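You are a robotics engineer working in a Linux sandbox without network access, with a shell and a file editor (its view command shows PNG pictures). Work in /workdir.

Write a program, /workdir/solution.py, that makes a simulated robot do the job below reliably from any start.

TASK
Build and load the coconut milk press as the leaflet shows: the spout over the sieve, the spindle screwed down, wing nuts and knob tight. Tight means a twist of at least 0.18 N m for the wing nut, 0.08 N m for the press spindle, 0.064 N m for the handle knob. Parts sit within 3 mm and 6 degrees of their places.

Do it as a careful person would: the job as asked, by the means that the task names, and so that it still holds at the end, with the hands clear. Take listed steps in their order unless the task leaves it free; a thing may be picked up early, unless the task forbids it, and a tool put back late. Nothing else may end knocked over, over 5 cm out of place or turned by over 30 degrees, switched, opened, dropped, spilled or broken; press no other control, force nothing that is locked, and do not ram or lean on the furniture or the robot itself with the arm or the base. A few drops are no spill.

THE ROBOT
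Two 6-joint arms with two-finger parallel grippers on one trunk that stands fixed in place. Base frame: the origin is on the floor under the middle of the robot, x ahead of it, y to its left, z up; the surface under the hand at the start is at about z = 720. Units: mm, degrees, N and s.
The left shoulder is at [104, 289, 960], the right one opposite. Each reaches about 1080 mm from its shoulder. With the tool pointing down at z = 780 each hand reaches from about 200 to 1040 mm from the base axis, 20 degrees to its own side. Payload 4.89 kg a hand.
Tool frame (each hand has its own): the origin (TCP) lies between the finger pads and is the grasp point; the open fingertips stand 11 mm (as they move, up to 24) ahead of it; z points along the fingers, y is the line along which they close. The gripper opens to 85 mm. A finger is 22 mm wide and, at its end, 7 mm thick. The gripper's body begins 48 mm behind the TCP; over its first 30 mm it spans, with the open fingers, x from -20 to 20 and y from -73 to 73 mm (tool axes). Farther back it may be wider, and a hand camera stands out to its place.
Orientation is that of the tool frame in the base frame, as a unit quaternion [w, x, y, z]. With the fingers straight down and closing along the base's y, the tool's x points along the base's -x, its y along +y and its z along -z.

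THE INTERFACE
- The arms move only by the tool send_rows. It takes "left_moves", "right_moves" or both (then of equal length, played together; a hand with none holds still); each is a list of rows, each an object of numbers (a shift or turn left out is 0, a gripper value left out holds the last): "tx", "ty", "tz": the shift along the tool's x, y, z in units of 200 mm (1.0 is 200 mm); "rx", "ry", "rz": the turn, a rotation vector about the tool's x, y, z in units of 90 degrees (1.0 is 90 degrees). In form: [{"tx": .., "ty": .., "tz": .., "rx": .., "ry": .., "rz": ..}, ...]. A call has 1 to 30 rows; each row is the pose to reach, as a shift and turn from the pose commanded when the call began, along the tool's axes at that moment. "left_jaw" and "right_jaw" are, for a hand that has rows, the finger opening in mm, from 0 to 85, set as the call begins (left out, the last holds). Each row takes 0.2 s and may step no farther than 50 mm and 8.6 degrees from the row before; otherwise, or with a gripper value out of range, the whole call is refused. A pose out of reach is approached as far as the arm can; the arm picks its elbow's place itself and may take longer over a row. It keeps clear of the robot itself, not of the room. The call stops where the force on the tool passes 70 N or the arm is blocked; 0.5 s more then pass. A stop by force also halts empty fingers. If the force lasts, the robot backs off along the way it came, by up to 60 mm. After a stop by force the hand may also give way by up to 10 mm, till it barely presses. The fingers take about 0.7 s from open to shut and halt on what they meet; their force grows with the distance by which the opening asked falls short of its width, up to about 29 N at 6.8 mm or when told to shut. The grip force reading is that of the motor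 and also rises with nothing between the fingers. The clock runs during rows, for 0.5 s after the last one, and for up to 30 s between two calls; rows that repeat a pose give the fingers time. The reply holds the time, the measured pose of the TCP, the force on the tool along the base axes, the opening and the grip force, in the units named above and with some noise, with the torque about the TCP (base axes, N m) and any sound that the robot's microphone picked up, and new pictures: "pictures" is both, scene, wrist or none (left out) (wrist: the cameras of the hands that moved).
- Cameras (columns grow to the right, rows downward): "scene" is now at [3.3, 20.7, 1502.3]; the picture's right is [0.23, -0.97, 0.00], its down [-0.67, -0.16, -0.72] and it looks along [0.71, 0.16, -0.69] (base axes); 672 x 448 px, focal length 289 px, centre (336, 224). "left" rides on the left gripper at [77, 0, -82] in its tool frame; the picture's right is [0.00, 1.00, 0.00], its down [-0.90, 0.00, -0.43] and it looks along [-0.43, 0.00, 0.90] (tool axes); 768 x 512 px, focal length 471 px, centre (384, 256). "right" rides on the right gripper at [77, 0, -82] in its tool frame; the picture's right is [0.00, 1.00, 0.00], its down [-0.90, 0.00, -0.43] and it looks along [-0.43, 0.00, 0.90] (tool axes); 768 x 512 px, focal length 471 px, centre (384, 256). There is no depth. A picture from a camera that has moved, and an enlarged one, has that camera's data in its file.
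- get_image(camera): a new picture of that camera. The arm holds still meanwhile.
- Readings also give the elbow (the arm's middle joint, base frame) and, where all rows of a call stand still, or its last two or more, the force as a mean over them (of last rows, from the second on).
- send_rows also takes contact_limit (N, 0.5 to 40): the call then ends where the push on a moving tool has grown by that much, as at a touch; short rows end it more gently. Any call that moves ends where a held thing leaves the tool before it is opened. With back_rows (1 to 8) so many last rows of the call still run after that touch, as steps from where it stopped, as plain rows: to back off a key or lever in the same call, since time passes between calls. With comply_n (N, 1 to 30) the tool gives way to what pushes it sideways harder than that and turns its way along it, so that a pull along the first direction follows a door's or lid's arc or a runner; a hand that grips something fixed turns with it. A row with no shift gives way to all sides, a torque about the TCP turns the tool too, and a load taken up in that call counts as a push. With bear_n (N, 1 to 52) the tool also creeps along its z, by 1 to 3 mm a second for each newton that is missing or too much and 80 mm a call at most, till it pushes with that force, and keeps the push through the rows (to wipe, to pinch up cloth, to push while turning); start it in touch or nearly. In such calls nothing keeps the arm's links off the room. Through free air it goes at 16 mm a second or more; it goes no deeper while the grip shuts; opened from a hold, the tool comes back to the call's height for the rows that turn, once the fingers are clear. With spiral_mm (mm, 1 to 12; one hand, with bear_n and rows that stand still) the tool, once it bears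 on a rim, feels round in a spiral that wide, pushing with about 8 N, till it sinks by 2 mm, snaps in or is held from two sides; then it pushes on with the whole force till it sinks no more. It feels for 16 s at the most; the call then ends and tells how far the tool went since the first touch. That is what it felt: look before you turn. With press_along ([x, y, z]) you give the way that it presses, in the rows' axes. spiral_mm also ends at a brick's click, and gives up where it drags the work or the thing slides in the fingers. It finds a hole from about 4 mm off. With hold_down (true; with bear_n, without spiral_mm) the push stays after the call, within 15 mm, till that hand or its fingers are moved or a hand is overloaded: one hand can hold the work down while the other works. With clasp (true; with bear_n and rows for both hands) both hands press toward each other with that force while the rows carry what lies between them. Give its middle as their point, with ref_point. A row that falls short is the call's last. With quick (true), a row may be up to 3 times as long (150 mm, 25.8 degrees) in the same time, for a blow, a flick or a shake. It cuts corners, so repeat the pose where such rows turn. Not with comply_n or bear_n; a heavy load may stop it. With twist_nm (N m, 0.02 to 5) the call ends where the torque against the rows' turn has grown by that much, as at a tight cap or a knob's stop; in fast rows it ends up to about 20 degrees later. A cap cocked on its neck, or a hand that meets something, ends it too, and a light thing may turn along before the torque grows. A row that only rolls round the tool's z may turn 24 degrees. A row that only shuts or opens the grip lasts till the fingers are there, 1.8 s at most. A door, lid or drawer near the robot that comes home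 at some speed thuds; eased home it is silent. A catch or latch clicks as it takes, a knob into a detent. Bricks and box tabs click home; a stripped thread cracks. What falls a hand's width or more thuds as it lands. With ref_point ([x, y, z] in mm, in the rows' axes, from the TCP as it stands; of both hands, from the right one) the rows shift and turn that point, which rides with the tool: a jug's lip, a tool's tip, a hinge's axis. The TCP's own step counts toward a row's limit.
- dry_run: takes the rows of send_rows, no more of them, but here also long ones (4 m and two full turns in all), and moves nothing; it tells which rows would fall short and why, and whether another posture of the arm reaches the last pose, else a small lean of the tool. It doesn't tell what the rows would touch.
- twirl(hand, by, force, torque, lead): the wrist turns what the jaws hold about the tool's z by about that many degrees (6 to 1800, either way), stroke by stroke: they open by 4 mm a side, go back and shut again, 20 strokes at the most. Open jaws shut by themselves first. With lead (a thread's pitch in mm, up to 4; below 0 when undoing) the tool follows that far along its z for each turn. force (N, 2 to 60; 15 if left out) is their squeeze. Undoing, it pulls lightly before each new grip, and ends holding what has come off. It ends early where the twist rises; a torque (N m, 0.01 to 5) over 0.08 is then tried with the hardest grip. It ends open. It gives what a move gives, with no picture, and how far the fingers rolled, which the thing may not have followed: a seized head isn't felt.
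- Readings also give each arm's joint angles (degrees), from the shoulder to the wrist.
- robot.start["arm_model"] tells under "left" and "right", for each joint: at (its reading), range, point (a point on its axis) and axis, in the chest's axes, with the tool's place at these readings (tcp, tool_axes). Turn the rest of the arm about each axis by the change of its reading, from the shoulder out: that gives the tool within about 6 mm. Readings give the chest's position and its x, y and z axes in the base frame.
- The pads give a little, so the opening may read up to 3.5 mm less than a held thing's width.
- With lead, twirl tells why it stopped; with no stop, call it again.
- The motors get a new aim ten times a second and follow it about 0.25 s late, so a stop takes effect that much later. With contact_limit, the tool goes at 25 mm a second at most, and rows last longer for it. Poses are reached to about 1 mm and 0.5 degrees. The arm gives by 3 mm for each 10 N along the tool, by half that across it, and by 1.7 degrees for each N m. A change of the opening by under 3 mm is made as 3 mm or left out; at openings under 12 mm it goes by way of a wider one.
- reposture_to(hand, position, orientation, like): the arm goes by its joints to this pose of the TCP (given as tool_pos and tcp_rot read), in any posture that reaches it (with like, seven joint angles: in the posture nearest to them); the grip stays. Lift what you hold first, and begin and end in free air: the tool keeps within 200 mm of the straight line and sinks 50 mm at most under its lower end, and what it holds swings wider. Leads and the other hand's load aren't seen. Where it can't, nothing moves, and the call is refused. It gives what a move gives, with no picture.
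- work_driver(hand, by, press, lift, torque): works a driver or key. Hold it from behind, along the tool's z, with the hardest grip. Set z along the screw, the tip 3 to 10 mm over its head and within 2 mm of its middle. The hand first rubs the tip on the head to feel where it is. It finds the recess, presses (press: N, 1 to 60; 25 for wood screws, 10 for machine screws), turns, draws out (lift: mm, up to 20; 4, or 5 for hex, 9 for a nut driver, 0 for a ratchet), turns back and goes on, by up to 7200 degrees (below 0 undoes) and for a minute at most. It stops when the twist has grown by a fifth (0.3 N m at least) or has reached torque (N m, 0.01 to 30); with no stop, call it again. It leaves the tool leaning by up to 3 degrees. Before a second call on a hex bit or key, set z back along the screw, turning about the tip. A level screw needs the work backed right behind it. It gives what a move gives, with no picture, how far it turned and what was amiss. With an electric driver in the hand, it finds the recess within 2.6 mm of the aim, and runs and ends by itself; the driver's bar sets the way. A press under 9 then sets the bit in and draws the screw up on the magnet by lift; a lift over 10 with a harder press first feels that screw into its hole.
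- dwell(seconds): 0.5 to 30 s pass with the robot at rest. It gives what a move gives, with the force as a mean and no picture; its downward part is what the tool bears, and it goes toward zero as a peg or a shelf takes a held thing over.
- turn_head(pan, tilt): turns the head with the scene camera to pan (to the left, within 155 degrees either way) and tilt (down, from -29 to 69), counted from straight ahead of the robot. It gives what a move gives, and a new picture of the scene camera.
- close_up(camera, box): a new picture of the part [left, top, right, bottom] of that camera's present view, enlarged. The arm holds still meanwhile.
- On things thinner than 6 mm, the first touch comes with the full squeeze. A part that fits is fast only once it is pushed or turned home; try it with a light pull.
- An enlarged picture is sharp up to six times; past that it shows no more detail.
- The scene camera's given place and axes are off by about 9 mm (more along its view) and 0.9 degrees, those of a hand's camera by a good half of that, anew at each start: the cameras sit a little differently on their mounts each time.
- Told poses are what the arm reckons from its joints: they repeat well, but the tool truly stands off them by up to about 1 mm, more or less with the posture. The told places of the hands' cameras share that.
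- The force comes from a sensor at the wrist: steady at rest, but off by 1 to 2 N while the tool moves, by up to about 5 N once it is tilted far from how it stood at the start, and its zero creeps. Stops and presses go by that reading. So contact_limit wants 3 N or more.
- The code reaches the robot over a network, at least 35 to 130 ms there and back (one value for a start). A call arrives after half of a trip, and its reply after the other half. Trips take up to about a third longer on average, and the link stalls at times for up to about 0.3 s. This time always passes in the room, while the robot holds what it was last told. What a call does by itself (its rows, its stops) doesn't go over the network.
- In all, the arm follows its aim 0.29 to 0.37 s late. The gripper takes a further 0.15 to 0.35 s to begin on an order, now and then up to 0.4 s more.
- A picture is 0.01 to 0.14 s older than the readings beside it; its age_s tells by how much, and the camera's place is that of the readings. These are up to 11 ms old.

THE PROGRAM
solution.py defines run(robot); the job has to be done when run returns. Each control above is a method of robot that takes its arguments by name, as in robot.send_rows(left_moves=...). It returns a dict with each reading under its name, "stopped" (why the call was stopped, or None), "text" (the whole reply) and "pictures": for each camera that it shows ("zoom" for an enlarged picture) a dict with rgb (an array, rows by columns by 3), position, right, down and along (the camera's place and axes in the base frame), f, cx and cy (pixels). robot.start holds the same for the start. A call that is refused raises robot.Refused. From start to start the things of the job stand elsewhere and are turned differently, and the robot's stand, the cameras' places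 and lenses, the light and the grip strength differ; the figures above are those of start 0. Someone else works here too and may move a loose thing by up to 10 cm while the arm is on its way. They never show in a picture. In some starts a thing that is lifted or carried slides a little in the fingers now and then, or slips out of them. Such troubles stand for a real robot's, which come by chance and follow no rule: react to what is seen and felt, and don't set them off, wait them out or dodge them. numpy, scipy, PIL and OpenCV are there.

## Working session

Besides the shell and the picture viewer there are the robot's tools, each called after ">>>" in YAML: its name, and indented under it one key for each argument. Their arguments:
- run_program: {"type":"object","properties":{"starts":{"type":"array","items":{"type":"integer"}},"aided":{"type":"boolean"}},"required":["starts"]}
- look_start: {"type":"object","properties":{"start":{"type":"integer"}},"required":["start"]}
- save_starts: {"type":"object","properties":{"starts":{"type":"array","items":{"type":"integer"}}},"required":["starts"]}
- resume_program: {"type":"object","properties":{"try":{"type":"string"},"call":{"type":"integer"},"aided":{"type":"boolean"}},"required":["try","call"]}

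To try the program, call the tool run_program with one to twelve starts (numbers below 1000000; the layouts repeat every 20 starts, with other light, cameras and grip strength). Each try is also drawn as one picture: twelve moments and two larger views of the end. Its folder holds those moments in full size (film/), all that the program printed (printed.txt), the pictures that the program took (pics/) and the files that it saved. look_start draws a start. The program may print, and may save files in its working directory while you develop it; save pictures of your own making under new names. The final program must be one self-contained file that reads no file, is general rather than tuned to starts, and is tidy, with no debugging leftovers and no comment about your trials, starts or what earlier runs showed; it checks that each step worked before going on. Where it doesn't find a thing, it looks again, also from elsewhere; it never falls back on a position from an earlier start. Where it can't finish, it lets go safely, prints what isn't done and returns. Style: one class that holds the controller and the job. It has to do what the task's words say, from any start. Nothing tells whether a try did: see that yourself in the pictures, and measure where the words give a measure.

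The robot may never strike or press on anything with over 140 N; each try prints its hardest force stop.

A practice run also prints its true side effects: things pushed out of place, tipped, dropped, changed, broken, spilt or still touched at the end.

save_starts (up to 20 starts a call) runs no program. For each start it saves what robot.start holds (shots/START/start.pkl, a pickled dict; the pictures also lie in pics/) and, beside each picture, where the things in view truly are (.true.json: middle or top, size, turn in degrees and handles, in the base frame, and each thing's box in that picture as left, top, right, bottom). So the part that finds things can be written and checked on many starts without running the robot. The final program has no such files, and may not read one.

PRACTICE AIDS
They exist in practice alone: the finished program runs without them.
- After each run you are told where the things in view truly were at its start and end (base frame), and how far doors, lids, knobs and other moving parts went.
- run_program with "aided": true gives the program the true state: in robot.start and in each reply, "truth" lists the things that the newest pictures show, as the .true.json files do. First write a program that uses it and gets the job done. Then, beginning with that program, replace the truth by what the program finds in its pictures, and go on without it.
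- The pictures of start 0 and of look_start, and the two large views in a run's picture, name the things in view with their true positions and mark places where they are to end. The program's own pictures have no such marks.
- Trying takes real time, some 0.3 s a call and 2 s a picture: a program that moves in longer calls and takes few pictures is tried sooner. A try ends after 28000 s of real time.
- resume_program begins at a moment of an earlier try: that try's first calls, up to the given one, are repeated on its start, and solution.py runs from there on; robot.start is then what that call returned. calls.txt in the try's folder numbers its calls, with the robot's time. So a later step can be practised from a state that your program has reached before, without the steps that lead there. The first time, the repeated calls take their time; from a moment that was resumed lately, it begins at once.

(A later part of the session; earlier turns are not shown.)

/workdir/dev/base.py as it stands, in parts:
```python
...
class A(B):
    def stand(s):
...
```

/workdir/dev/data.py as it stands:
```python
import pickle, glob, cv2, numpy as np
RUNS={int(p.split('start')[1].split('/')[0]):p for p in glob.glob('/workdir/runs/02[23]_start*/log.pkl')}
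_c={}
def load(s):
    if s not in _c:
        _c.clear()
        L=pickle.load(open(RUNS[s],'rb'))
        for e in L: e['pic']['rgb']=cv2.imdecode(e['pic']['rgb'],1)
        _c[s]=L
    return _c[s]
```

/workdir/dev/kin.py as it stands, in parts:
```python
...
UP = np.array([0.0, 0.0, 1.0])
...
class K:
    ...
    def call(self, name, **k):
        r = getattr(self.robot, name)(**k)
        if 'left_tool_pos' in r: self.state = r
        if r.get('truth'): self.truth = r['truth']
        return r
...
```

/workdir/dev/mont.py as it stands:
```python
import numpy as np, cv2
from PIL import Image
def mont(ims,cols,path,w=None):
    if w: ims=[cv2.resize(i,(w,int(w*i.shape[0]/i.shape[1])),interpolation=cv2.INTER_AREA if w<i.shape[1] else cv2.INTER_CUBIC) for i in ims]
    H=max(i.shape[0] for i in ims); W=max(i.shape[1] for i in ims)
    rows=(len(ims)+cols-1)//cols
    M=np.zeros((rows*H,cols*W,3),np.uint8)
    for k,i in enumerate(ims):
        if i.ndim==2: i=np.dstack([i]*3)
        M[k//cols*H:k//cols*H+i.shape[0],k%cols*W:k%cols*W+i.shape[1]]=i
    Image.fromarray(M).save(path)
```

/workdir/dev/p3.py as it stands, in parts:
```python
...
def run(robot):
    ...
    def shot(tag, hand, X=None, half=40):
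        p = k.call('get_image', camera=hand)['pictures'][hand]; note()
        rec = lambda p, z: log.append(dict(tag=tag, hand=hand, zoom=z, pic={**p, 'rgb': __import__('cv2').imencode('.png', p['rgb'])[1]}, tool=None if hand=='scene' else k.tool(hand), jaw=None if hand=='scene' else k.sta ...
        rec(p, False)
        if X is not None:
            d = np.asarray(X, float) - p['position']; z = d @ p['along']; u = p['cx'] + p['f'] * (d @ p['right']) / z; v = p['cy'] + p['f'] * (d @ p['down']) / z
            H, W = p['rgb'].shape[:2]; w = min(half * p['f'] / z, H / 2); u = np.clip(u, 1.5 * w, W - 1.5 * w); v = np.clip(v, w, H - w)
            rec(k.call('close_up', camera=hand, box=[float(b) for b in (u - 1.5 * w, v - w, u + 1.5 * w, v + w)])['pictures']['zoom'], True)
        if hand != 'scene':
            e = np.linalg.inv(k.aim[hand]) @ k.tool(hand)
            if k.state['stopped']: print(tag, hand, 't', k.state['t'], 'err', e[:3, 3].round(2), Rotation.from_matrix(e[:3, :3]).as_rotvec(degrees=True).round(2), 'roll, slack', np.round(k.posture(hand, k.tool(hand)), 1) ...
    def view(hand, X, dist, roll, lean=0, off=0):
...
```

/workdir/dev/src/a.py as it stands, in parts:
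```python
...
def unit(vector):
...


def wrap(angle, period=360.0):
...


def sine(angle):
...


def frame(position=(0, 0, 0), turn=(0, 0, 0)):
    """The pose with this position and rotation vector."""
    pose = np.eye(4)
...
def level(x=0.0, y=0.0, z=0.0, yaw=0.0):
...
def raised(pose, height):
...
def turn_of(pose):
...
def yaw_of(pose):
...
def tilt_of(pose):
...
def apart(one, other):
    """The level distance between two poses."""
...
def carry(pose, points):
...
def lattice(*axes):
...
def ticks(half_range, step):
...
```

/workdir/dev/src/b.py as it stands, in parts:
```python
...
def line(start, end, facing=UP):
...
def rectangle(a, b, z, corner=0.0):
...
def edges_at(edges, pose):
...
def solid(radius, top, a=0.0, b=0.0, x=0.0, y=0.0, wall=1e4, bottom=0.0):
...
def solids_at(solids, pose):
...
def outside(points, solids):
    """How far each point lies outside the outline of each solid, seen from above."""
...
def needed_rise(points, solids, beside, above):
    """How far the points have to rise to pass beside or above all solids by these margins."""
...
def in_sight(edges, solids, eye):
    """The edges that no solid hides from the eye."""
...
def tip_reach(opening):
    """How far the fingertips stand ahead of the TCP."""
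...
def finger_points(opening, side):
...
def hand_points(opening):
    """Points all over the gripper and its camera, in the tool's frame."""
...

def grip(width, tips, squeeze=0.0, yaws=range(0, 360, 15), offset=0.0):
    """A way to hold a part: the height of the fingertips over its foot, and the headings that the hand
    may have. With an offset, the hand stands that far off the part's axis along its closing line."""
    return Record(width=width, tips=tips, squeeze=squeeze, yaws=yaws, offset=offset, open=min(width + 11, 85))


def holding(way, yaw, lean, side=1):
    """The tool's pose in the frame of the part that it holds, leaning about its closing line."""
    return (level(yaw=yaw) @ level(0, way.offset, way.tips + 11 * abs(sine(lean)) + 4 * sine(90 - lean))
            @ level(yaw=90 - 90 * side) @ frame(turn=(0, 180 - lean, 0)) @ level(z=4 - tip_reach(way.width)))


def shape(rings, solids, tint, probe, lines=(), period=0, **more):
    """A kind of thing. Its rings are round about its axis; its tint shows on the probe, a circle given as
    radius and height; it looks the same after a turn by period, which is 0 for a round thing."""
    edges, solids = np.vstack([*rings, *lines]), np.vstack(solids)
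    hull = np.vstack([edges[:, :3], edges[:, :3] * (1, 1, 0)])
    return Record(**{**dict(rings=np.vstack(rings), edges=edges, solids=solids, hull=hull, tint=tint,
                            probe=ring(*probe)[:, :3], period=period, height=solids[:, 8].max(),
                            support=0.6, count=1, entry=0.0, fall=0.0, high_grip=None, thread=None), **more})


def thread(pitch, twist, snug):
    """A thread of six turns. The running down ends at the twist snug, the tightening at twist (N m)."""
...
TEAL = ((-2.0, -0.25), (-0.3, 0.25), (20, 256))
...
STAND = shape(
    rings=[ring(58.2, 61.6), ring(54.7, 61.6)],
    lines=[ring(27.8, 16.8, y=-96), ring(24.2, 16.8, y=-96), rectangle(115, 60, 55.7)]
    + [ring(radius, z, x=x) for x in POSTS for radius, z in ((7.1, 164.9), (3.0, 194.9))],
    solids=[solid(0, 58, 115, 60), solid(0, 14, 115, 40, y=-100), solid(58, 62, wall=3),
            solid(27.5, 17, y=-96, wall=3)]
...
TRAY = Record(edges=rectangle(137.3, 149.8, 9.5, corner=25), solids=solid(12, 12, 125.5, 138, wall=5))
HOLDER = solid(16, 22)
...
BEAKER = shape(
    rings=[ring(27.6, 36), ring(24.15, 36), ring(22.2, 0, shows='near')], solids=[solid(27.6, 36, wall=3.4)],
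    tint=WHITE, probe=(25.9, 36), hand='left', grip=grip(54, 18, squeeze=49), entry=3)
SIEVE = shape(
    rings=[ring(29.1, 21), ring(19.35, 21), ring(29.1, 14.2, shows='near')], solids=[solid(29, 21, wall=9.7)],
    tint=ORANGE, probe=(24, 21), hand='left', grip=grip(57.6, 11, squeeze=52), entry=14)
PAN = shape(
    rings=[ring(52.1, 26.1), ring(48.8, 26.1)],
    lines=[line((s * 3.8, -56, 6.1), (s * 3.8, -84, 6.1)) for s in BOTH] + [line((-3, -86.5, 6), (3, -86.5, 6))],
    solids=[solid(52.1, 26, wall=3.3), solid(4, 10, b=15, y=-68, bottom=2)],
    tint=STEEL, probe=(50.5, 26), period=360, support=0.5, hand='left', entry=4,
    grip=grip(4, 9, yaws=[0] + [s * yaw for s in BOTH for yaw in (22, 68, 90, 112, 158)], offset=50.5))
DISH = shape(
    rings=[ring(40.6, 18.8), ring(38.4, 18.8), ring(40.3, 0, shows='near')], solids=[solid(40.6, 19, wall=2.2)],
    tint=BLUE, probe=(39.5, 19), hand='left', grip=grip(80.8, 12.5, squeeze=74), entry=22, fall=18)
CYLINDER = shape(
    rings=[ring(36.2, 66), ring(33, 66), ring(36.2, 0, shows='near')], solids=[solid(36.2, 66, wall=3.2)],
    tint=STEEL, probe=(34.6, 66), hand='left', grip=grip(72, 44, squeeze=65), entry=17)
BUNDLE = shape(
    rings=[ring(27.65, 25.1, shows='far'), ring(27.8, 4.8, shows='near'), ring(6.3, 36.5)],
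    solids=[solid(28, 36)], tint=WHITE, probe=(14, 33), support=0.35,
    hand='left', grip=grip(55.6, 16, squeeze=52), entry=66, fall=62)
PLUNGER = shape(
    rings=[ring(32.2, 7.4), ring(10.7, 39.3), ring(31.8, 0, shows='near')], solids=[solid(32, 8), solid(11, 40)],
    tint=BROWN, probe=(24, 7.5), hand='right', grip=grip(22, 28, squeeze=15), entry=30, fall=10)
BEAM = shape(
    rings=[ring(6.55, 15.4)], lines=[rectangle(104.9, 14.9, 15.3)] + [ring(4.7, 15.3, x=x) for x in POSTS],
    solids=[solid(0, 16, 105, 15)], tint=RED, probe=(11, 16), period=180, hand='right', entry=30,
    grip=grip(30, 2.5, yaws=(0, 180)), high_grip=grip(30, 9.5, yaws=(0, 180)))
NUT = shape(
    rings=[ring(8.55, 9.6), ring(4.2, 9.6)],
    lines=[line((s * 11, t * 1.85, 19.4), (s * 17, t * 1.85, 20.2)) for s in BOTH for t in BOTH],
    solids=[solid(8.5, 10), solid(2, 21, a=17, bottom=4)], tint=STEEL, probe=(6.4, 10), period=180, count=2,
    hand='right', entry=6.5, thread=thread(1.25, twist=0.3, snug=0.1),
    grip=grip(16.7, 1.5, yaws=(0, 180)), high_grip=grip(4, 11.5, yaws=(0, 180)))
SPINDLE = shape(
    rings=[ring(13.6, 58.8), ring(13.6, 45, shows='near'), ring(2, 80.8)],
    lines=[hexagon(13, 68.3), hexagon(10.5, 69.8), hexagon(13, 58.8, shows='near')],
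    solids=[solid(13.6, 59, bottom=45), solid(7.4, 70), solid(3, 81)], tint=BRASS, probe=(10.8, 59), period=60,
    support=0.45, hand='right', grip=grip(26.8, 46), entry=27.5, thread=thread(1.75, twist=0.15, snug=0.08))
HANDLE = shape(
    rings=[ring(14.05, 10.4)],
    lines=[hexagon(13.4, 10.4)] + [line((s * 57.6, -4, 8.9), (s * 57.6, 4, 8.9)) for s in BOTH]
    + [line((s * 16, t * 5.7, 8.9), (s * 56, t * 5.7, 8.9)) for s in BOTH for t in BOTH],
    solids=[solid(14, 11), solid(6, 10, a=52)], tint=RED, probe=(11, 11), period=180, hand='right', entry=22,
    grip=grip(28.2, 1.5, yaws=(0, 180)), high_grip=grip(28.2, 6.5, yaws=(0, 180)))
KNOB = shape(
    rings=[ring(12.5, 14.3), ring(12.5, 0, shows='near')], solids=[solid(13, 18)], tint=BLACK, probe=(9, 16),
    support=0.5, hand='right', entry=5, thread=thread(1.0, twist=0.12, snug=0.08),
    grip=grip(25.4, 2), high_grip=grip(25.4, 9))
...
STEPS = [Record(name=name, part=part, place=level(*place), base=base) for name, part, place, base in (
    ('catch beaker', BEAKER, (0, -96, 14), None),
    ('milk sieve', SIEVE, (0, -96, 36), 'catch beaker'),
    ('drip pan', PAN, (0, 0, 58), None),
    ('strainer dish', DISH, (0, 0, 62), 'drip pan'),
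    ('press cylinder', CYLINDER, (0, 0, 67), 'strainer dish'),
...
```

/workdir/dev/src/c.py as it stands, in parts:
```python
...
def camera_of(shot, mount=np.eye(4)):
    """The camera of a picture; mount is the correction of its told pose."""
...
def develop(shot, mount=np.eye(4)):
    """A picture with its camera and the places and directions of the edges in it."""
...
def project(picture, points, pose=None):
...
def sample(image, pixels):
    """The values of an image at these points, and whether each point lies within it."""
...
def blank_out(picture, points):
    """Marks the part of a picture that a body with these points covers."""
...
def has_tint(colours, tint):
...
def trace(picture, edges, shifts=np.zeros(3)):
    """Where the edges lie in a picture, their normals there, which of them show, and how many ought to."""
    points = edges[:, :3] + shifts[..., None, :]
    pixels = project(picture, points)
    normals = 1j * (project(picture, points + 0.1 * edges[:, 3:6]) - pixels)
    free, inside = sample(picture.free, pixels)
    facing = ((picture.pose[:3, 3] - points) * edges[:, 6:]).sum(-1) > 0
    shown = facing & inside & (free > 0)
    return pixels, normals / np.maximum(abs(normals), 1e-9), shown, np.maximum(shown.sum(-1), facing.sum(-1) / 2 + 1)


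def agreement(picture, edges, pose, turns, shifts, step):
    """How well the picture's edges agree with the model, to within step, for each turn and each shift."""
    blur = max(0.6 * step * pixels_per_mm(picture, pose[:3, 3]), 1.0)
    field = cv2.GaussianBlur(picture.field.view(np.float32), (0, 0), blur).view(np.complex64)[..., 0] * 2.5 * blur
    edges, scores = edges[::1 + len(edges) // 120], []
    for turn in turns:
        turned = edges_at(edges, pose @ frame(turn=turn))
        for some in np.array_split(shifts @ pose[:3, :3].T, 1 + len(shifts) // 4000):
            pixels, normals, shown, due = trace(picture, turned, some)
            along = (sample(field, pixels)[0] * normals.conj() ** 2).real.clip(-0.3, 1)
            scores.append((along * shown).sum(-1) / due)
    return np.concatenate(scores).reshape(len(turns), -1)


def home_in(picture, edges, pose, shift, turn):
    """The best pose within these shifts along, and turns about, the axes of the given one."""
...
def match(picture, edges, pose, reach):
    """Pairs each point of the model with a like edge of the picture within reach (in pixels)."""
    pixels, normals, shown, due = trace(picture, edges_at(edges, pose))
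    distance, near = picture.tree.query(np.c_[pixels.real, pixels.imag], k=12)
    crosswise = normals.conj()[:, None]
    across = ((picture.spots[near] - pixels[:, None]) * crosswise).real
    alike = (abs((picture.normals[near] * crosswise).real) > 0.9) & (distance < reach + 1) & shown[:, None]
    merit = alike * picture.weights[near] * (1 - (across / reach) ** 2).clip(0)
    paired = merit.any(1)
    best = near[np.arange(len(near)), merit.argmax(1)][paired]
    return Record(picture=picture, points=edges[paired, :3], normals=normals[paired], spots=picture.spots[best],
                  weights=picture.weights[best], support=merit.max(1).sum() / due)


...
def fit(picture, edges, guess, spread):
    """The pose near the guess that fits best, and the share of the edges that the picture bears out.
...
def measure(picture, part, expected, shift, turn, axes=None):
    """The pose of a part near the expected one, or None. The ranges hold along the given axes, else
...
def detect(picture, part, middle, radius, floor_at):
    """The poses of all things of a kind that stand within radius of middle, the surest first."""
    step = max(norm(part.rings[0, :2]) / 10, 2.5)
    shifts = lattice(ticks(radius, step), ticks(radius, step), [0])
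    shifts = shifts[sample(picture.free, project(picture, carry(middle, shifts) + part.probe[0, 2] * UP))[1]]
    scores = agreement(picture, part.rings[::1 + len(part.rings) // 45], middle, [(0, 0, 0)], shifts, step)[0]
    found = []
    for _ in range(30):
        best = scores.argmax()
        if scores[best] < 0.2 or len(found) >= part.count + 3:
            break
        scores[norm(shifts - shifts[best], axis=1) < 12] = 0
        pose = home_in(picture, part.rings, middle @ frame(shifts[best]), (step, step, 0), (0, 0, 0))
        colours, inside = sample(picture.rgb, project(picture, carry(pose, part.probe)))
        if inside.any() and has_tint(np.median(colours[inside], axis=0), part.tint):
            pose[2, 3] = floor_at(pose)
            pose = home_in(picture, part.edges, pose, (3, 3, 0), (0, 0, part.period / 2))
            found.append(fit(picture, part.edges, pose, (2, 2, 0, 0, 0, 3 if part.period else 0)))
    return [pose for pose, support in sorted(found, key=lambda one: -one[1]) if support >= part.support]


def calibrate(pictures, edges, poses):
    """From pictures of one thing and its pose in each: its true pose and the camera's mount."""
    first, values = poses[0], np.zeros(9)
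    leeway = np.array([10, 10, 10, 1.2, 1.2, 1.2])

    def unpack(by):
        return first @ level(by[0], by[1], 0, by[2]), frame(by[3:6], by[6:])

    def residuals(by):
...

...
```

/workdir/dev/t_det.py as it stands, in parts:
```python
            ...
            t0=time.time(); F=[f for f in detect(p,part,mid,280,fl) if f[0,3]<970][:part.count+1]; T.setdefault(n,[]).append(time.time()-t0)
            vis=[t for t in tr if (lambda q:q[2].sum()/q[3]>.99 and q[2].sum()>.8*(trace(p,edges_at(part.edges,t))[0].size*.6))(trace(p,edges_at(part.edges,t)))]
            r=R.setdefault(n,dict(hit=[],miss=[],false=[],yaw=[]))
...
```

View /workdir/v/a.png

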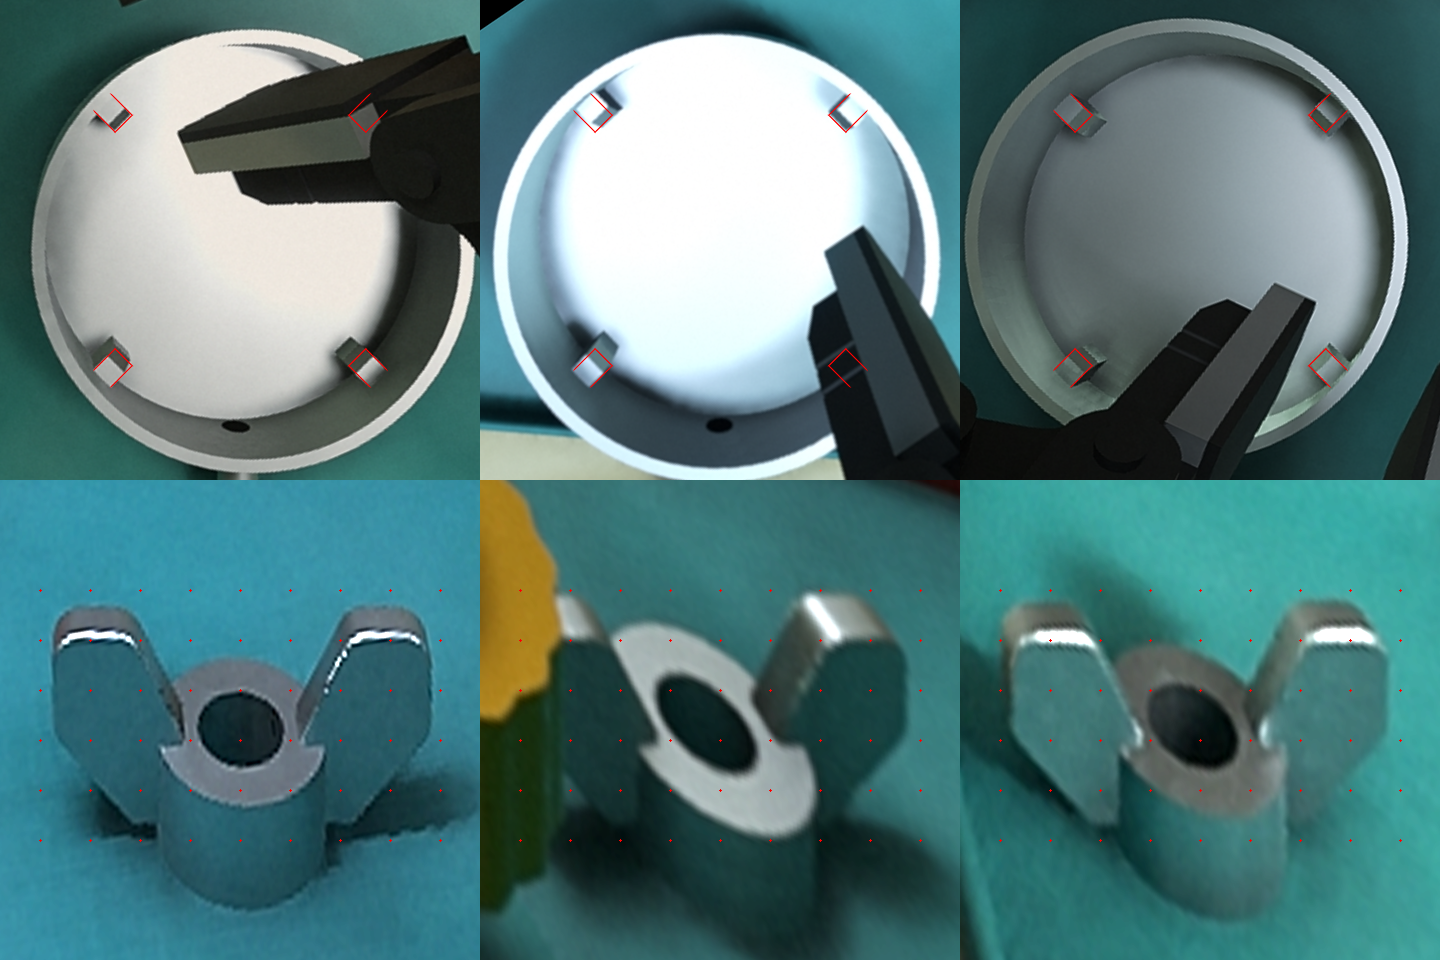

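```bash
cd /workdir/dev; python3 - <<'E'
s=open('src/b.py').read()
s=s.replace("""    lines=[line((s * 3.8, -56, 6.1), (s * 3.8, -84, 6.1)) for s in BOTH] + [line((-3, -86.5, 6), (3, -86.5, 6))],
""","""    lines=[line((s * 3.8, -56, 6.1), (s * 3.8, -84, 6.1)) for s in BOTH] + [line((-3, -86.5, 6), (3, -86.5, 6))]
    + [edges_at(rectangle(3.7, 3, 14), level(yaw=yaw) @ level(45)) for yaw in range(45, 360, 90)],
""")
s=s.replace("""    lines=[line((s * 11, t * 1.85, 19.4), (s * 17, t * 1.85, 20.2)) for s in BOTH for t in BOTH],
""","""    lines=[line((s * x0, t * 1.85, z0), (s * x1, t * 1.85, z1)) for s in BOTH for t in BOTH
           for x0, z0, x1, z1 in ((6.5, 11, 10.5, 19), (11.5, 20.4, 17, 20.4))],
""")
s=s.replace("""def grip(width, tips, squeeze=0.0, yaws=range(0, 360, 15), offset=0.0):
    \"\"\"A way to hold a part: the height of the fingertips over its foot, and the headings that the hand
    may have. With an offset, the hand stands that far off the part's axis along its closing line.\"\"\"
    return Record(width=width, tips=tips, squeeze=squeeze, yaws=yaws, offset=offset, open=min(width + 11, 85))


def holding(way, yaw, lean, side=1):
    \"\"\"The tool's pose in the frame of the part that it holds, leaning about its closing line.\"\"\"
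    return (level(yaw=yaw) @ level(0, way.offset, way.tips + 11 * abs(sine(lean)) + 4 * sine(90 - lean))
            @ level(yaw=90 - 90 * side) @ frame(turn=(0, 180 - lean, 0)) @ level(z=4 - tip_reach(way.width)))
""","""def grip(width, tips, squeeze=0.0, yaws=range(0, 360, 15), spots=((0, 0),)):
    \"\"\"A way to hold a part: the height of the fingertips over its foot, the headings that the hand may
    have, and where it may stand, across and along its closing line, from the part's axis.\"\"\"
    opening = min(width + 11, 85)
    return Record(width=width, tips=tips, squeeze=squeeze, open=opening,
                  stances=[level(yaw=yaw) @ level(*spot) for spot in spots for yaw in yaws],
                  points=np.vstack([hand_points(opening)] + [finger_points(width, side) for side in BOTH]))


def holding(way, lean):
    \"\"\"The tool's pose over a stance of a grip, leaning about its closing line.\"\"\"
    height = way.tips + 11 * abs(sine(lean)) + 4 * sine(90 - lean)
    return frame((0, 0, height), (0, 180 - lean, 0)) @ level(z=4 - tip_reach(way.width))
""")
s=s.replace("""    grip=grip(4, 9, yaws=[0] + [s * yaw for s in BOTH for yaw in (22, 68, 90, 112, 158)], offset=50.5))""",
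"""    grip=grip(4, 9, yaws=[s * yaw for s in BOTH for yaw in (22, 68, 90, 112, 158)], spots=((0, 50.5), (0, -50.5))))""")
s=s.replace("""    grip=grip(30, 2.5, yaws=(0, 180)), high_grip=grip(30, 9.5, yaws=(0, 180)))""","""    grip=grip(30, 2.5, yaws=(0, 180), spots=((0, 0), (-50, 0), (50, 0))), high_grip=grip(30, 10, yaws=(0, 180)))""")
s=s.replace("grip=grip(16.7, 1.5,","grip=grip(16.7, 2,").replace("grip=grip(28.2, 1.5,","grip=grip(28.2, 2,")
s=s.replace("support=0.6, count=1","support=0.45, count=1").replace("period=360, support=0.5, hand","period=360, support=0.4, hand").replace("support=0.35,\n","support=0.3,\n").replace("    support=0.45, hand='right', grip","    support=0.35, hand='right', grip").replace("    support=0.5, hand='right', entry=5","    support=0.35, hand='right', entry=5")
open('src/b.py','w').write(s)
s=open('src/c.py').read()
s=s.replace("""which of them show, and how many ought to.""","""which of them show, and which face the camera.""")
s=s.replace("""    shown = facing & inside & (free > 0)
    return pixels, normals / np.maximum(abs(normals), 1e-9), shown, np.maximum(shown.sum(-1), facing.sum(-1) / 2 + 1)
""","""    return pixels, normals / np.maximum(abs(normals), 1e-9), facing & inside & (free > 0), facing
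""")
s=s.replace("""            pixels, normals, shown, due = trace(picture, turned, some)""","""            pixels, normals, shown, facing = trace(picture, turned, some)""")
s=s.replace("""            scores.append((along * shown).sum(-1) / due)""","""            scores.append(np.where(shown, along, 0.2 * facing).sum(-1) / (facing.sum(-1) + 1))""")
s=s.replace("pixels, normals, shown, due = trace(picture, edges_at(edges, pose))","pixels, normals, shown, facing = trace(picture, edges_at(edges, pose))")
s=s.replace("weights=picture.weights[best], support=merit.max(1).sum() / due)","weights=picture.weights[best], support=merit.max(1).sum() / max(shown.sum(), facing.sum() / 2 + 1))")
s=s.replace("if scores[best] < 0.2 or","if scores[best] < 0.25 or")
open('src/c.py','w').write(s)
s=open('t_det.py').read()
s=s.replace("q[2].sum()/q[3]>.99 and q[2].sum()>.8*(trace(p,edges_at(part.edges,t))[0].size*.6)","q[2].sum()/q[3].sum()>.8")
open('t_det.py','w').write(s)
E
cat > src/d.py <<'E'
# ------------------------------------------------------------------------------------------ kinematics

ROLL_LIMIT = 166.0
LEANS = (0, -6, 6, -12, 12, -18, 18, -24, 24, -30, 30, -36, 36, -42)


def describe_arm(name, start):
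    """The measures of an arm and the state that is kept for it."""
    model = start['arm_model'][name]
    points, axes = np.array(model['point']), np.array(model['axis'])
    span = sum(norm(np.cross(points[b] - points[a], axes[1])) for a, b in ((1, 3), (3, 4)))
    return Record(name=name, base=points[0] + start['chest position'], span=span,
                  side=(points[5] - points[0]) @ axes[1], link=abs((points[6] - points[5]) @ axes[5]),
                  hand=abs((model['tcp'] - points[5]) @ axes[6]), camera=camera_of(start['pictures'][name]),
                  home=frame((560, 560 * SIDES[name], 1080), (0, 180, 0)), mount=np.eye(4), held=None, parked=False)


def wrist(arm, position, axis):
    """For a tool at this position and along this axis: the direction of the last link, and by how much
    the arm could still stretch."""
    centre = position - arm.hand * axis - arm.base
    bearing = np.arctan2(centre[1], centre[0]) - np.arcsin(arm.side / np.hypot(*centre[:2]))
    hinge = np.array([-np.sin(bearing), np.cos(bearing), 0])
    link = unit(np.cross(axis, hinge))
    return link, arm.span - norm(np.cross(centre - arm.link * link, hinge))


def posture(arm, pose):
    """The angle of the last joint at a tool pose, and by how much the arm could still stretch."""
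    link, slack = wrist(arm, pose[:3, 3], pose[:3, 2])
    return np.degrees(np.arctan2(link @ pose[:3, 1], -link @ pose[:3, 0])), slack


def tool_pose(arm, position, axis, roll):
    link, _ = wrist(arm, position, axis)
    pose = frame(position)
    pose[:3, :3] = np.c_[-link, np.cross(link, axis), axis]
    return pose @ level(yaw=roll)


def path(arm, start, goal, step):
    """Poses along the straight line to the goal, near enough for rows, with the last joint in its range."""
    rolls = posture(arm, start)[0], posture(arm, goal)[0]
    count = int(norm(goal[:3, 3] - start[:3, 3]) / step) + 1
    while True:
        shares = np.linspace(0, 1, count + 1)
        mixed = start + shares[:, None, None] * (goal - start)
        poses = [tool_pose(arm, pose[:3, 3], unit(pose[:3, 2]), roll)
                 for pose, roll in zip(mixed, np.interp(shares, (0, 1), rolls))]
        turn = max(norm(turn_of(inv(one) @ other)) for one, other in zip(poses, poses[1:]))
        if turn < 8.3:
            return poses[1:]
        count = max(count + 1, int(count * turn / 8.3))


def outward_of(arm, pose):
    return unit((pose[:3, 3] - arm.base) * (1, 1, 0))


def viewpoint(arm, target, distance, roll):
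    """The least leaning tool pose from which the target shows above the fingers in the camera's picture."""
    seen_at = arm.eye[:3, 3] + distance * unit(arm.eye[:3, :3] @ (0, -0.15, 1))
    for lean in range(0, 45, 3):
        axis = outward_of(arm, target) * sine(lean) - UP * sine(90 - lean)
        pose = tool_pose(arm, target[:3, 3] - distance * axis, axis, roll)
        pose[:3, 3] = target[:3, 3] - pose[:3, :3] @ seen_at
        if posture(arm, pose)[1] > 25:
            break
    return pose


def strain(arm, pose, way, solids, fall=0.0):
    """How awkward a tool pose is for a grip; endless where it is blocked or can't be reached from above."""
    roll, slack = posture(arm, pose)
    if abs(roll) > ROLL_LIMIT or min(slack, posture(arm, raised(pose, max(975 - pose[2, 3], 45)))[1]) < 4:
        return np.inf
    points = carry(pose, way.points)
    rise = needed_rise(points, solids, 2.5, 1.5)
    if rise > fall:
        return np.inf
    return abs(roll) / 20 + sum(6 for margin in (6, 12) if needed_rise(points, solids, margin, 1.5) > rise + 2)


def plan_carry(arm, part, way, pose, places, solids):
    """The easiest way to take a part from its pose to one of the places: the tool's pose in the part's
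    frame and the index of the place. None if there is no way."""
    known = {}

    def strain_at(tool, fall):
        key = (tool.round(2) + 0.0).tobytes()
        if key not in known:
            known[key] = strain(arm, tool, way, solids, fall)
        return known[key]

    least, best = np.inf, None
    for lean, stance in itertools.product(LEANS, way.stances):
        hold = stance @ holding(way, lean)
        cost = max(-lean, 1.7 * lean) + (0 if part is PAN else apart(stance, np.eye(4)) / 5)
        cost += strain_at(pose @ hold, 0.0) if cost < least else 0
        for index, place in enumerate(places):
            if cost >= least:
                break
            total = cost + strain_at(place @ hold, part.fall)
            if total < least:
                least, best = total, (hold, index)
    return best


def plan_turning(arms, part, place, solids):
    """The arm that turns a threaded part best, the frame whose z it turns about, the tool's pose in that
    frame, and the first and last heading of a stroke. An arm that is short of reach slants that axis a
    little, or leans the tool and makes shorter strokes. None if there is no way."""
    way = part.grip
    for (slant, lean), arm in itertools.product(((0, 0), (3, 0), (0, 18), (6, 0), (0, 26), (9, 0), (0, 34)), arms):
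        pivot = level(z=way.tips + 4)
        axis = (level(*place[:3, 3]) @ raised(pivot, 26 * sine(slant))
                @ frame(turn=slant * np.cross(outward_of(arm, place), UP)) @ inv(pivot))
        hold = holding(way, lean)
        yaws = posture(arm, axis @ holding(way, 0))[0] + np.arange(160, -161, -5)
        free = [strain(arm, axis @ level(yaw=yaw) @ hold, way, solids) < np.inf for yaw in yaws]
        runs = [[yaw for yaw, _ in run] for good, run in itertools.groupby(zip(yaws, free), lambda one: one[1]) if good]
        run = max(runs, key=len, default=[0])
        if run[0] - run[-1] >= (185 if part is NUT else 100):
            return Record(arm=arm, axis=axis, hold=hold, first=run[0], last=run[-1], upright=lean == 0)
    return None


E
cat > src/e.py <<'E'
# ------------------------------------------------------------------------------------------- the robot

class PressBuilder:
    """Drives the arms and cameras, keeps track of the things on the table, and does the job.
    A setback that calls for a new attempt is raised as a RuntimeError."""

    def __init__(self, robot):
        self.robot, self.readings = robot, robot.start
        self.arms = {name: describe_arm(name, robot.start) for name in SIDES}
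        for arm in self.arms.values():
            arm.aim = self.tool(arm)
            arm.eye = inv(arm.aim) @ arm.camera.told
        self.stand = None
        self.holder = None
        self.trays = {}
        self.loose = []     # things that lie about, with poses in the base frame
        self.built = {}     # things on the stand by their step's name, with poses in the stand's frame
        self.done = []

    # ---- readings and moves

    def reading(self, arm, name):
        return np.array(self.readings[f'{arm.name}_{name}'])

    def tool(self, arm):
        turn = Rotation.from_quat(np.roll(self.reading(arm, 'tcp_rot'), -1)).as_rotvec(degrees=True)
        return frame(self.reading(arm, 'tool_pos'), turn)

    def send(self, arm, poses, jaw=None, **options):
        """Takes the tool through the poses, one a row, and tells whether it got to the last."""
        arm.parked = False
        for first in range(0, len(poses), 30):
            some, rows, before = poses[first:first + 30], [], np.zeros(3)
            for pose in some:
                change = inv(arm.aim) @ pose
                turn = turn_of(change)
                before = turn - 360 * unit(turn) if norm(turn - before) > 180 else turn
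                values = np.r_[change[:3, 3] / 200, before / 90].round(7).tolist()
                rows.append(dict(zip(('tx', 'ty', 'tz', 'rx', 'ry', 'rz'), values)))
            jaws = {f'{arm.name}_jaw': float(jaw)} if jaw is not None and first == 0 else {}
            self.readings = self.robot.send_rows(**{f'{arm.name}_moves': rows}, **jaws, **options)
            stopped = self.readings['stopped']
            arm.aim = self.tool(arm) if stopped else some[-1]
            if arm.held and self.reading(arm, 'gripper_width') < arm.held.width - 2:
                arm.held = None
                raise RuntimeError('it slipped out of the fingers')
            if stopped:
                return False
        return True

    def move(self, arm, *goals, step=45, jaw=None):
        """Goes through free air from goal to goal in straight lines."""
        poses = [self.tool(arm)]
        for goal in goals:
            poses += path(arm, poses[-1], goal, step) + [goal]
        arm.aim = poses[0]
        if not self.send(arm, poses[1:], jaw):
            raise RuntimeError(f'the {arm.name} arm was stopped: {self.readings["stopped"]}')

    def travel(self, arm, goal, jaw=None):
        """Goes to the goal, no higher than it takes to pass over everything."""
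        if not self.other(arm).parked and goal is not arm.home:
            self.park(self.other(arm))
        start, solids = self.tool(arm), self.obstacles()
        body = hand_points(max(self.reading(arm, 'gripper_width'), jaw or 0))
        if arm.held:
            body = np.vstack([body, carry(arm.held.pose, arm.held.part.hull)])
        rises = [(pose[2, 3], needed_rise(carry(pose, body), solids, 12, 12))
                 for pose in [start] + path(arm, start, goal, 15)]
        height = max((z + rise for z, rise in rises if rise), default=0.0)
        corners = [raised(end, height - end[2, 3]) for end in (start, goal) if end[2, 3] < height]
        self.move(arm, *corners, goal, jaw=jaw)

    def other(self, arm):
        return next(one for one in self.arms.values() if one is not arm)

    def park(self, arm):
        self.travel(arm, arm.home, 85)
        arm.parked = True

    def lower(self, arm, goal, gently):
        """Goes down to the goal, slowly over the last stretch, and stops at a touch."""
        arm.aim = self.tool(arm)
        near = raised(goal, min(gently, arm.aim[2, 3] - goal[2, 3]))
        self.send(arm, path(arm, arm.aim, near, 5) + path(arm, near, goal, 1.5) + [goal], contact_limit=4)

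    def lift(self, arm, height):
        self.move(arm, raised(self.tool(arm), height), step=12)

    def set_jaws(self, arm, opening):
        self.send(arm, [arm.aim], opening)
        return float(self.reading(arm, 'gripper_width'))

    def let_go(self, arm):
        held, arm.held = arm.held, None
        self.set_jaws(arm, held.way.open)

    # ---- what stands where

    def press_solids(self, without=None):
        return np.vstack([STAND.solids] + [solids_at(thing.part.solids, thing.pose)
                                           for thing in self.built.values() if thing is not without])

    def back_of_work(self):
        """The far end of the stand and the trays, behind which the leaflet leans."""
        outlines = [carry(self.stand, lattice((-115, 115), (-140, 60), [0]))]
        outlines += [carry(tray, TRAY.edges[:, :3]) for tray in self.trays.values()]
        return np.vstack(outlines)[:, 0].max()

    def obstacles(self, without=None):
        solids = [solids_at(solid(0, 0, 2000, 2000), level(z=TABLE - 5))]
        solids += [solids_at(TRAY.solids, tray) for tray in self.trays.values()]
        solids += [solids_at(thing.part.solids, thing.pose) for thing in self.loose if thing is not without]
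        if self.holder is not None:
            solids.append(solids_at(HOLDER, self.holder))
        if self.stand is not None:
            solids.append(solids_at(self.press_solids(without), self.stand))
            solids.append(solids_at(solid(0, 270, 100, 220), level(self.back_of_work() + 145, self.stand[1, 3], TABLE)))
        return np.vstack(solids)

    def floor_at(self, pose):
        """The height of the surface under a pose."""
        heights = [TABLE]
        heights += [TABLE + TRAY_FLOOR for tray in self.trays.values()
                    if outside(pose[:3, 3], solids_at(TRAY.solids, tray)) < 0]
        if self.stand is not None:
            boards = solids_at(STAND.solids[:2], self.stand)
            heights += list(boards[outside(pose[:3, 3], boards) < 0, 8])
        return max(heights)

    def place_of(self, step):
        """Where a step's part has to end, centred on the part that takes it."""
        place = step.place.copy()
        if step.base:
            base = self.built[step.base].pose
            place[:2, 3] = base[:2, 3]
            if step.part is HANDLE:
                place = place @ level(yaw=wrap(yaw_of(base), SPINDLE.period))
        return self.stand @ place

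    def seat_of(self, step):
        """Where a step's part is let go: at its place, or at the start of its thread."""
        screw = step.part.thread
        return raised(self.place_of(step), screw.turns * screw.pitch if screw else 0.0)

    # ---- looking

    def look(self, arm, part=None, pose=None):
        """A picture of the hand's camera; enlarged to a part at its pose, if one is given."""
        if part is None:
            shot = self.robot.get_image(camera=arm.name)['pictures'][arm.name]
        else:
            pixels = project(arm.camera, carry(pose, part.hull), self.tool(arm) @ arm.eye @ arm.mount)
            rows, columns = arm.camera.free.shape
            half = np.clip(max(np.ptp(pixels.real) * rows / columns, np.ptp(pixels.imag)) / 2 + 35, rows / 9, rows / 2)
            half = np.array([half * columns / rows, half])
            middle = [(axis.min() + axis.max()) / 2 for axis in (pixels.real, pixels.imag)]
            middle = np.clip(middle, half, (columns, rows) - half)
            box = np.r_[middle - half, middle + half].round(1).clip(0).tolist()
            shot = self.robot.close_up(camera=arm.name, box=box)['pictures']['zoom']
        picture = develop(shot, arm.mount)
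        picture.tool = picture.told @ inv(arm.eye)
        for side in BOTH:
            finger = finger_points(float(self.reading(arm, 'gripper_width')), side)
            blank_out(picture, carry(picture.tool, finger[finger[:, 2] > -15]))
            blank_out(picture, carry(picture.tool, finger[abs(finger[:, 2] + 30) < 20]))
        if arm.held and part is None:
            blank_out(picture, carry(picture.tool @ arm.held.pose, arm.held.part.hull * 1.1))
        return picture

    def find_trays(self):
        """Finds the two teal trays roughly with the scene camera."""
        xs, ys = np.arange(350, 1150, 10), np.arange(-750, 750, 10)
        spots = lattice(xs, ys, [TABLE])
        for pan, tilt in ((0, 45), (15, 38), (-15, 52)):
            self.readings = self.robot.turn_head(pan=pan, tilt=tilt)
            picture = develop(self.readings['pictures']['scene'])
            colours, inside = sample(picture.rgb, project(picture, spots))
            teal = (has_tint(colours, TEAL) & inside).reshape(len(xs), len(ys))
            share = cv2.blur(teal.astype(np.float32), (29, 29), borderType=cv2.BORDER_CONSTANT).ravel()
            first = share.argmax()
            second = (share * (abs(spots[:, 1] - spots[first, 1]) > 400)).argmax()
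            if share[second] > 0.3:
                right, left = sorted((first, second), key=lambda index: spots[index, 1])
                self.trays = {'left': level(*spots[left]), 'right': level(*spots[right])}
                return
        raise RuntimeError('the trays are not to be seen')

    def find_stand(self, arm):
        """Looks for the stand between the trays, with whatever is built on it."""
        middle = level(*np.mean([tray[:3, 3] for tray in self.trays.values()], axis=0))
        for shift, roll in ((30, 0), (30, 120), (130, -60), (-70, 60)):
            self.travel(arm, viewpoint(arm, middle @ level(shift, 0, 60), 420, roll))
            picture = self.look(arm)
            for pose in detect(picture, STAND, middle, 220, lambda pose: TABLE):
                self.stand = pose
                if self.follow_stand(picture, (12, 12, 12)):
                    return
        raise RuntimeError('the stand is not to be seen')

    def follow_stand(self, picture, shift=(6, 6, 0), without=None):
        """Renews the stand's pose from a picture, and tells whether it is there."""
        edges = np.vstack([STAND.edges] + [edges_at(thing.part.edges, thing.pose)
                                           for thing in self.built.values() if thing is not without])
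        edges = in_sight(edges, self.press_solids(), (inv(self.stand) @ picture.pose)[:3, 3])
        edges = edges[trace(picture, edges_at(edges, self.stand))[2]]
        if len(edges) < 40:
            return False
        pose, support = fit(picture, edges, home_in(picture, edges, self.stand, shift, (0, 0, 2)), (2, 2, 1, 0, 0, 1))
        if support > 0.35:
            self.stand = pose
        return support > 0.35

    def calibrate_camera(self, arm):
        """Finds how the hand's camera sits on its mount, from pictures of the empty stand."""
        for rolls in ((-130, -45, 45, 130), (100, 20, -70, -150)):
            pictures, poses = [], []
            for roll, distance in zip(rolls, (310, 390, 310, 390)):
                self.travel(arm, viewpoint(arm, self.stand @ level(0, -20, 90), distance, roll))
                pictures.append(self.look(arm))
                rough = home_in(pictures[-1], STAND.edges, self.stand, (24, 24, 18), (0, 0, 3))
                poses.append(fit(pictures[-1], STAND.edges, rough, (5, 5, 5, 1, 1, 2))[0])
            poses[0][2, 3] += 0.0
            pose, mount, support = calibrate(pictures, STAND.edges, poses)
            if support > 0.55:
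                self.stand, arm.mount = pose, mount
                return
            self.find_stand(arm)
        raise RuntimeError(f'the {arm.name} camera does not agree with the arm')

    def survey(self, arm, middle, roll=0):
        """Looks at the table round a spot, and renews the places of the tray and of this hand's parts."""
        self.travel(arm, viewpoint(arm, middle, 410, roll), 85)
        picture, tray = self.look(arm), self.trays[arm.name]
        if apart(middle, tray) < 50:
            self.trays[arm.name] = self.measure_tray(picture, tray)
        wanted = [step.part for step in STEPS if step.part.hand == arm.name and step.name not in self.built]
        for part in {id(part): part for part in wanted}.values():
            found = []
            for pose in detect(picture, part, level(*middle[:2, 3], TABLE + 2), 290, self.floor_at):
                if pose[0, 3] < self.back_of_work() + 20 and all(apart(pose, other) > 15 for other in found):
                    found.append(pose)
            if found:
                self.loose = [thing for thing in self.loose if thing.part is not part]
                self.loose += [Record(part=part, pose=pose) for pose in found[:sum(one is part for one in wanted)]]
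            if found and part is SPINDLE:
                self.holder = found[0]

    @staticmethod
    def measure_tray(picture, tray):
        for shift, turn in ((8, 2), (80, 90)):
            rough = home_in(picture, TRAY.edges, tray, (shift, shift, 0), (0, 0, turn))
            pose, support = fit(picture, TRAY.edges, rough, (3, 3, 0, 0, 0, 1))
            if support > 0.5:
                return pose
        return tray

    def find(self, part):
        """A loose part of this kind. Looks on its tray first, then all over the table."""
        arm = self.arms[part.hand]
        tray, side = self.trays[arm.name], SIDES[arm.name]
        front = level(-200) @ self.stand
        for middle, roll in ((tray, 0), (tray, 140), (self.stand, -60 * side), (self.stand, 120 * side), (front, 0),
                             (level(0, 200 * side) @ tray, 0), (self.trays[self.other(arm).name], 0)):
            self.survey(arm, middle, roll)
            things = [thing for thing in self.loose if thing.part is part]
            if things:
                return things[0]
        raise RuntimeError('it is not to be seen')

    def inspect(self, arm, step, turn):
        """Measures a part on the stand from where the hand is; its heading may be off by turn."""
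        thing = self.built[step.name]
        if not self.follow_stand(self.look(arm), without=thing):
            self.find_stand(arm)
        expected = self.stand @ thing.pose
        picture = self.look(arm, thing.part, expected)
        edges = in_sight(thing.part.edges, solids_at(self.press_solids(thing), inv(thing.pose)),
                         (inv(expected) @ picture.pose)[:3, 3])
        pose = measure(picture, Record(**{**vars(thing.part), 'edges': edges}), expected, (8, 8, 8), (0, 0, turn))
        if pose is None:
            del self.built[step.name]
            raise RuntimeError('it is not to be seen on the stand')
        thing.pose = inv(self.stand) @ pose
        return pose

    def measure_held(self, arm):
        """Renews the pose of the held part in the fingers, where it may have slid."""
        held = arm.held
        picture = self.look(arm, held.part, self.tool(arm) @ held.pose)
        pose = measure(picture, held.part, picture.tool @ held.pose, (12, 0, 12), (0, 16, 0), picture.tool)
        if pose is not None:
            held.pose = inv(picture.tool) @ pose

    # ---- handling

    def pick_up(self, thing, way, places):
        """Takes a loose thing so that it can go to one of the places. Gives the arm and the index of
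        that place, or None where no grip is free."""
        part = thing.part
        own = self.arms[part.hand]
        for _ in range(3):
            for arm in (own, self.other(own)):
                plan = plan_carry(arm, part, way, thing.pose, places, self.obstacles(thing))
                if plan:
                    break
            else:
                return None
            hold, index = plan
            self.travel(arm, raised(thing.pose @ hold, part.height - way.tips + 35), way.open)
            seen = measure(self.look(arm, part, thing.pose), part, thing.pose, (8, 8, 4), (0, 0, part.period / 2))
            if seen is None:
                self.forget(thing)
                raise RuntimeError('it is no longer where it was seen')
            change, thing.pose = inv(thing.pose) @ seen, seen
            if norm(change[:3, 3]) < 4 and norm(turn_of(change)) < 6:
                break
        goal = thing.pose @ hold
        self.move(arm, raised(goal, part.height - way.tips + 6))
        self.lower(arm, goal, 3)
        self.forget(thing)
        tool = self.tool(arm)
        if tool[2, 3] > goal[2, 3] + 2.5:
            raise RuntimeError('the fingers met something on the way down')
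        width = self.set_jaws(arm, way.squeeze)
        if abs(width - way.width) > 2.5:
            self.set_jaws(arm, way.open)
            raise RuntimeError('the fingers did not close on it')
        arm.held = Record(part=part, way=way, pose=inv(tool) @ thing.pose, width=width, source=thing.pose)
        self.lift(arm, 28)
        return arm, index

    def forget(self, thing):
        self.loose = [other for other in self.loose if other is not thing]

    def free_spots(self, part, near, without=None):
        """Poses on the part's tray where it and the fingers have room, the nearest first."""
        tray, solids = self.trays[part.hand], self.obstacles(without)
        spots = carry(tray, lattice(ticks(110, 10), ticks(120, 10), [TRAY_FLOOR]))
        poses = [level(*spot, yaw_of(near)) for spot in sorted(spots, key=lambda spot: norm(spot - near[:3, 3]))]
        room = np.vstack([part.hull[::4], [(0, 0, 0)]])
        return [pose for pose in poses if not needed_rise(carry(pose, room), solids, 24, 0)][:8]

    def set_down(self, arm, spot):
        """Puts the held part down at a free spot."""
        held = arm.held
        self.travel(arm, raised(spot @ inv(held.pose), 30))
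        self.measure_held(arm)
        self.move(arm, raised(spot @ inv(held.pose), 28))
        self.lower(arm, raised(spot @ inv(held.pose), -2), 8)
        self.let_go(arm)
        self.loose.append(Record(part=held.part, pose=spot))
        self.lift(arm, held.part.height - held.way.tips + 15)

    def fetch(self, step):
        """Takes a step's part, after shifting it where it lies too close to something. Gives the arm
        and the turn of the part on its seat."""
        part = step.part
        thing = self.find(part)
        turns = [level(yaw=yaw) for yaw in range(0, 360, SPINDLE.period if part is HANDLE else part.period or 15)]
        if part is NUT:
            turns = [level(yaw=yaw) for yaw in range(0, 360, 15)]
        places = [self.seat_of(step) @ turn for turn in turns]
        taken = self.pick_up(thing, part.grip, places)
        if not taken and part.high_grip:
            spots = self.free_spots(part, thing.pose, thing)
            shifted = self.pick_up(thing, part.high_grip, spots)
            if shifted:
                self.set_down(shifted[0], spots[shifted[1]])
                taken = self.pick_up(self.loose[-1], part.grip, places)
        if not taken:
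            self.forget(thing)
            raise RuntimeError('no hand can get at it')
        return taken[0], turns[taken[1]]

    def put_in(self, arm, step, turn):
        """Brings the held part onto its seat and lets go."""
        held, part = arm.held, step.part
        for _ in range(3):
            self.travel(arm, raised(self.seat_of(step) @ turn @ inv(held.pose), part.entry + 25))
            self.measure_held(arm)
            if not self.follow_stand(self.look(arm)):
                self.find_stand(arm)
                continue
            goal = self.seat_of(step) @ turn @ inv(held.pose)
            fall = needed_rise(carry(goal, held.way.points), self.obstacles(), 2.5, 1.5)
            if fall > part.fall + 2 or posture(arm, goal)[1] < 2 or abs(posture(arm, goal)[0]) > ROLL_LIMIT + 6:
                raise RuntimeError('it lies badly in the fingers')
            self.move(arm, raised(goal, max(part.entry, fall) + 5))
            self.lower(arm, raised(goal, fall or -2), part.entry + 5)
            if self.tool(arm)[2, 3] > goal[2, 3] + fall + 2:
                self.feel_in(arm)
            if self.tool(arm)[2, 3] < goal[2, 3] + fall + 2:
                self.let_go(arm)
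                self.built[step.name] = Record(part=part, pose=inv(self.stand) @ self.seat_of(step) @ turn)
                self.lift(arm, max(part.height - held.way.tips, 10) + 35)
                return
            self.lift(arm, part.entry + 5)
        raise RuntimeError('it does not go into its place')

    def feel_in(self, arm):
        """Presses the held part lightly and feels round for the way in."""
        self.send(arm, [arm.aim] * 2, bear_n=6, spiral_mm=3, press_along=(-arm.aim[2, :3]).round(4).tolist())
        arm.aim = self.tool(arm)

    def twist(self, arm, axis):
        """The torque about the vertical through a pose that acts on the hand."""
        lever = (self.tool(arm)[:3, 3] - axis[:3, 3]) / 1000
        return (self.reading(arm, 'wrist_torque') + np.cross(lever, self.reading(arm, 'contact_force')))[2]

    def screw_down(self, step):
        """Runs a part down its thread, stroke by stroke, and tightens it by the twist that is felt."""
        thing, part, screw, way = self.built[step.name], step.part, step.part.thread, step.part.grip

        def planned(arms):
            place = self.stand @ level(*thing.pose[:2, 3], step.place[2, 3])
            plan = plan_turning(arms, part, place, self.obstacles(thing))
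            if plan is None:
                raise RuntimeError('no hand can turn it')
            return plan

        arm = planned([self.arms['right'], self.arms['left']]).arm
        self.travel(arm, viewpoint(arm, raised(self.stand @ thing.pose, part.height), 170, 0), way.open)
        yaw = yaw_of(self.inspect(arm, step, part.period / 2))
        plan = planned([arm])

        def stance(heading, height):
            return plan.axis @ level(z=height, yaw=heading) @ plan.hold

        def swing(start, end, heights, rate, **options):
            count = int(abs(end - start) / (rate if plan.upright else min(rate, 8))) + 1
            steps = zip(np.linspace(start, end, count + 1), np.linspace(*heights, count + 1))
            return self.send(arm, [stance(*one) for one in steps][1:], **options)

        heading, turned, snug = None, 0.0, False
        while turned < 360 * (screw.turns + 3):
            start = plan.first - (plan.first - yaw) % 180 if part is NUT else plan.first
            end = max(plan.last, start - 45) if snug else plan.last
            feed = 0.0 if snug else screw.pitch * (start - end) / 360 + 0.3
            if heading is None:
                self.travel(arm, raised(stance(start, feed), 42), way.open)
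                self.lower(arm, stance(start, feed), 3)
                if self.tool(arm)[2, 3] > stance(start, feed)[2, 3] + 2:
                    raise RuntimeError('the fingers met something on the way down')
            else:
                self.send(arm, [stance(heading, 0.3)])
                swing(heading, start, (0.3, feed + 0.3), 23.5)
            idle = self.twist(arm, plan.axis)
            if abs(self.set_jaws(arm, way.squeeze) - way.width) > 3:
                self.set_jaws(arm, way.open)
                raise RuntimeError('the fingers did not close on it')
            if snug:
                for heading in np.arange(start - 3, end - 1, -3):
                    self.send(arm, [stance(heading, 0.3)])
                    if self.twist(arm, plan.axis) - idle > screw.twist:
                        self.set_jaws(arm, way.open)
                        self.lift(arm, 42)
                        return arm
                snug = False
            else:
                near_end = turned + start - end > 360 * screw.turns - 150
                snug = not swing(start, end, (feed + 0.3, 0.3), 8 if near_end else 23.5, twist_nm=screw.snug)
            heading = start - (start + 10 - yaw_of(self.tool(arm))) % 360 + 10
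            turned, yaw = turned + start - heading, yaw - (start - heading)
            self.set_jaws(arm, way.open)
        raise RuntimeError('it does not get tight')

    # ---- the job

    def check(self, arm, step, place, turn):
        """Looks whether a part sits at a place."""
        self.built[step.name].pose[2, 3] = (inv(self.stand) @ place(step))[2, 3]
        pose = self.inspect(arm, step, turn)
        off = inv(place(step)) @ pose
        askew = abs(wrap(yaw_of(off), step.part.period)) if step.part in (PAN, BEAM) else 0.0
        if norm(off[:3, 3]) > 2.6 or max(tilt_of(off), askew) > 4.5:
            raise RuntimeError(f'it sits {norm(off[:3, 3]):.1f} mm and {max(tilt_of(off), askew):.0f} degrees off')

    def do(self, step):
        if step.name not in self.built:
            arm, turn = self.fetch(step)
            self.put_in(arm, step, turn)
            self.check(arm, step, self.seat_of, 8 if step.part.period else 0)
        if step.part.thread:
            arm = self.screw_down(step)
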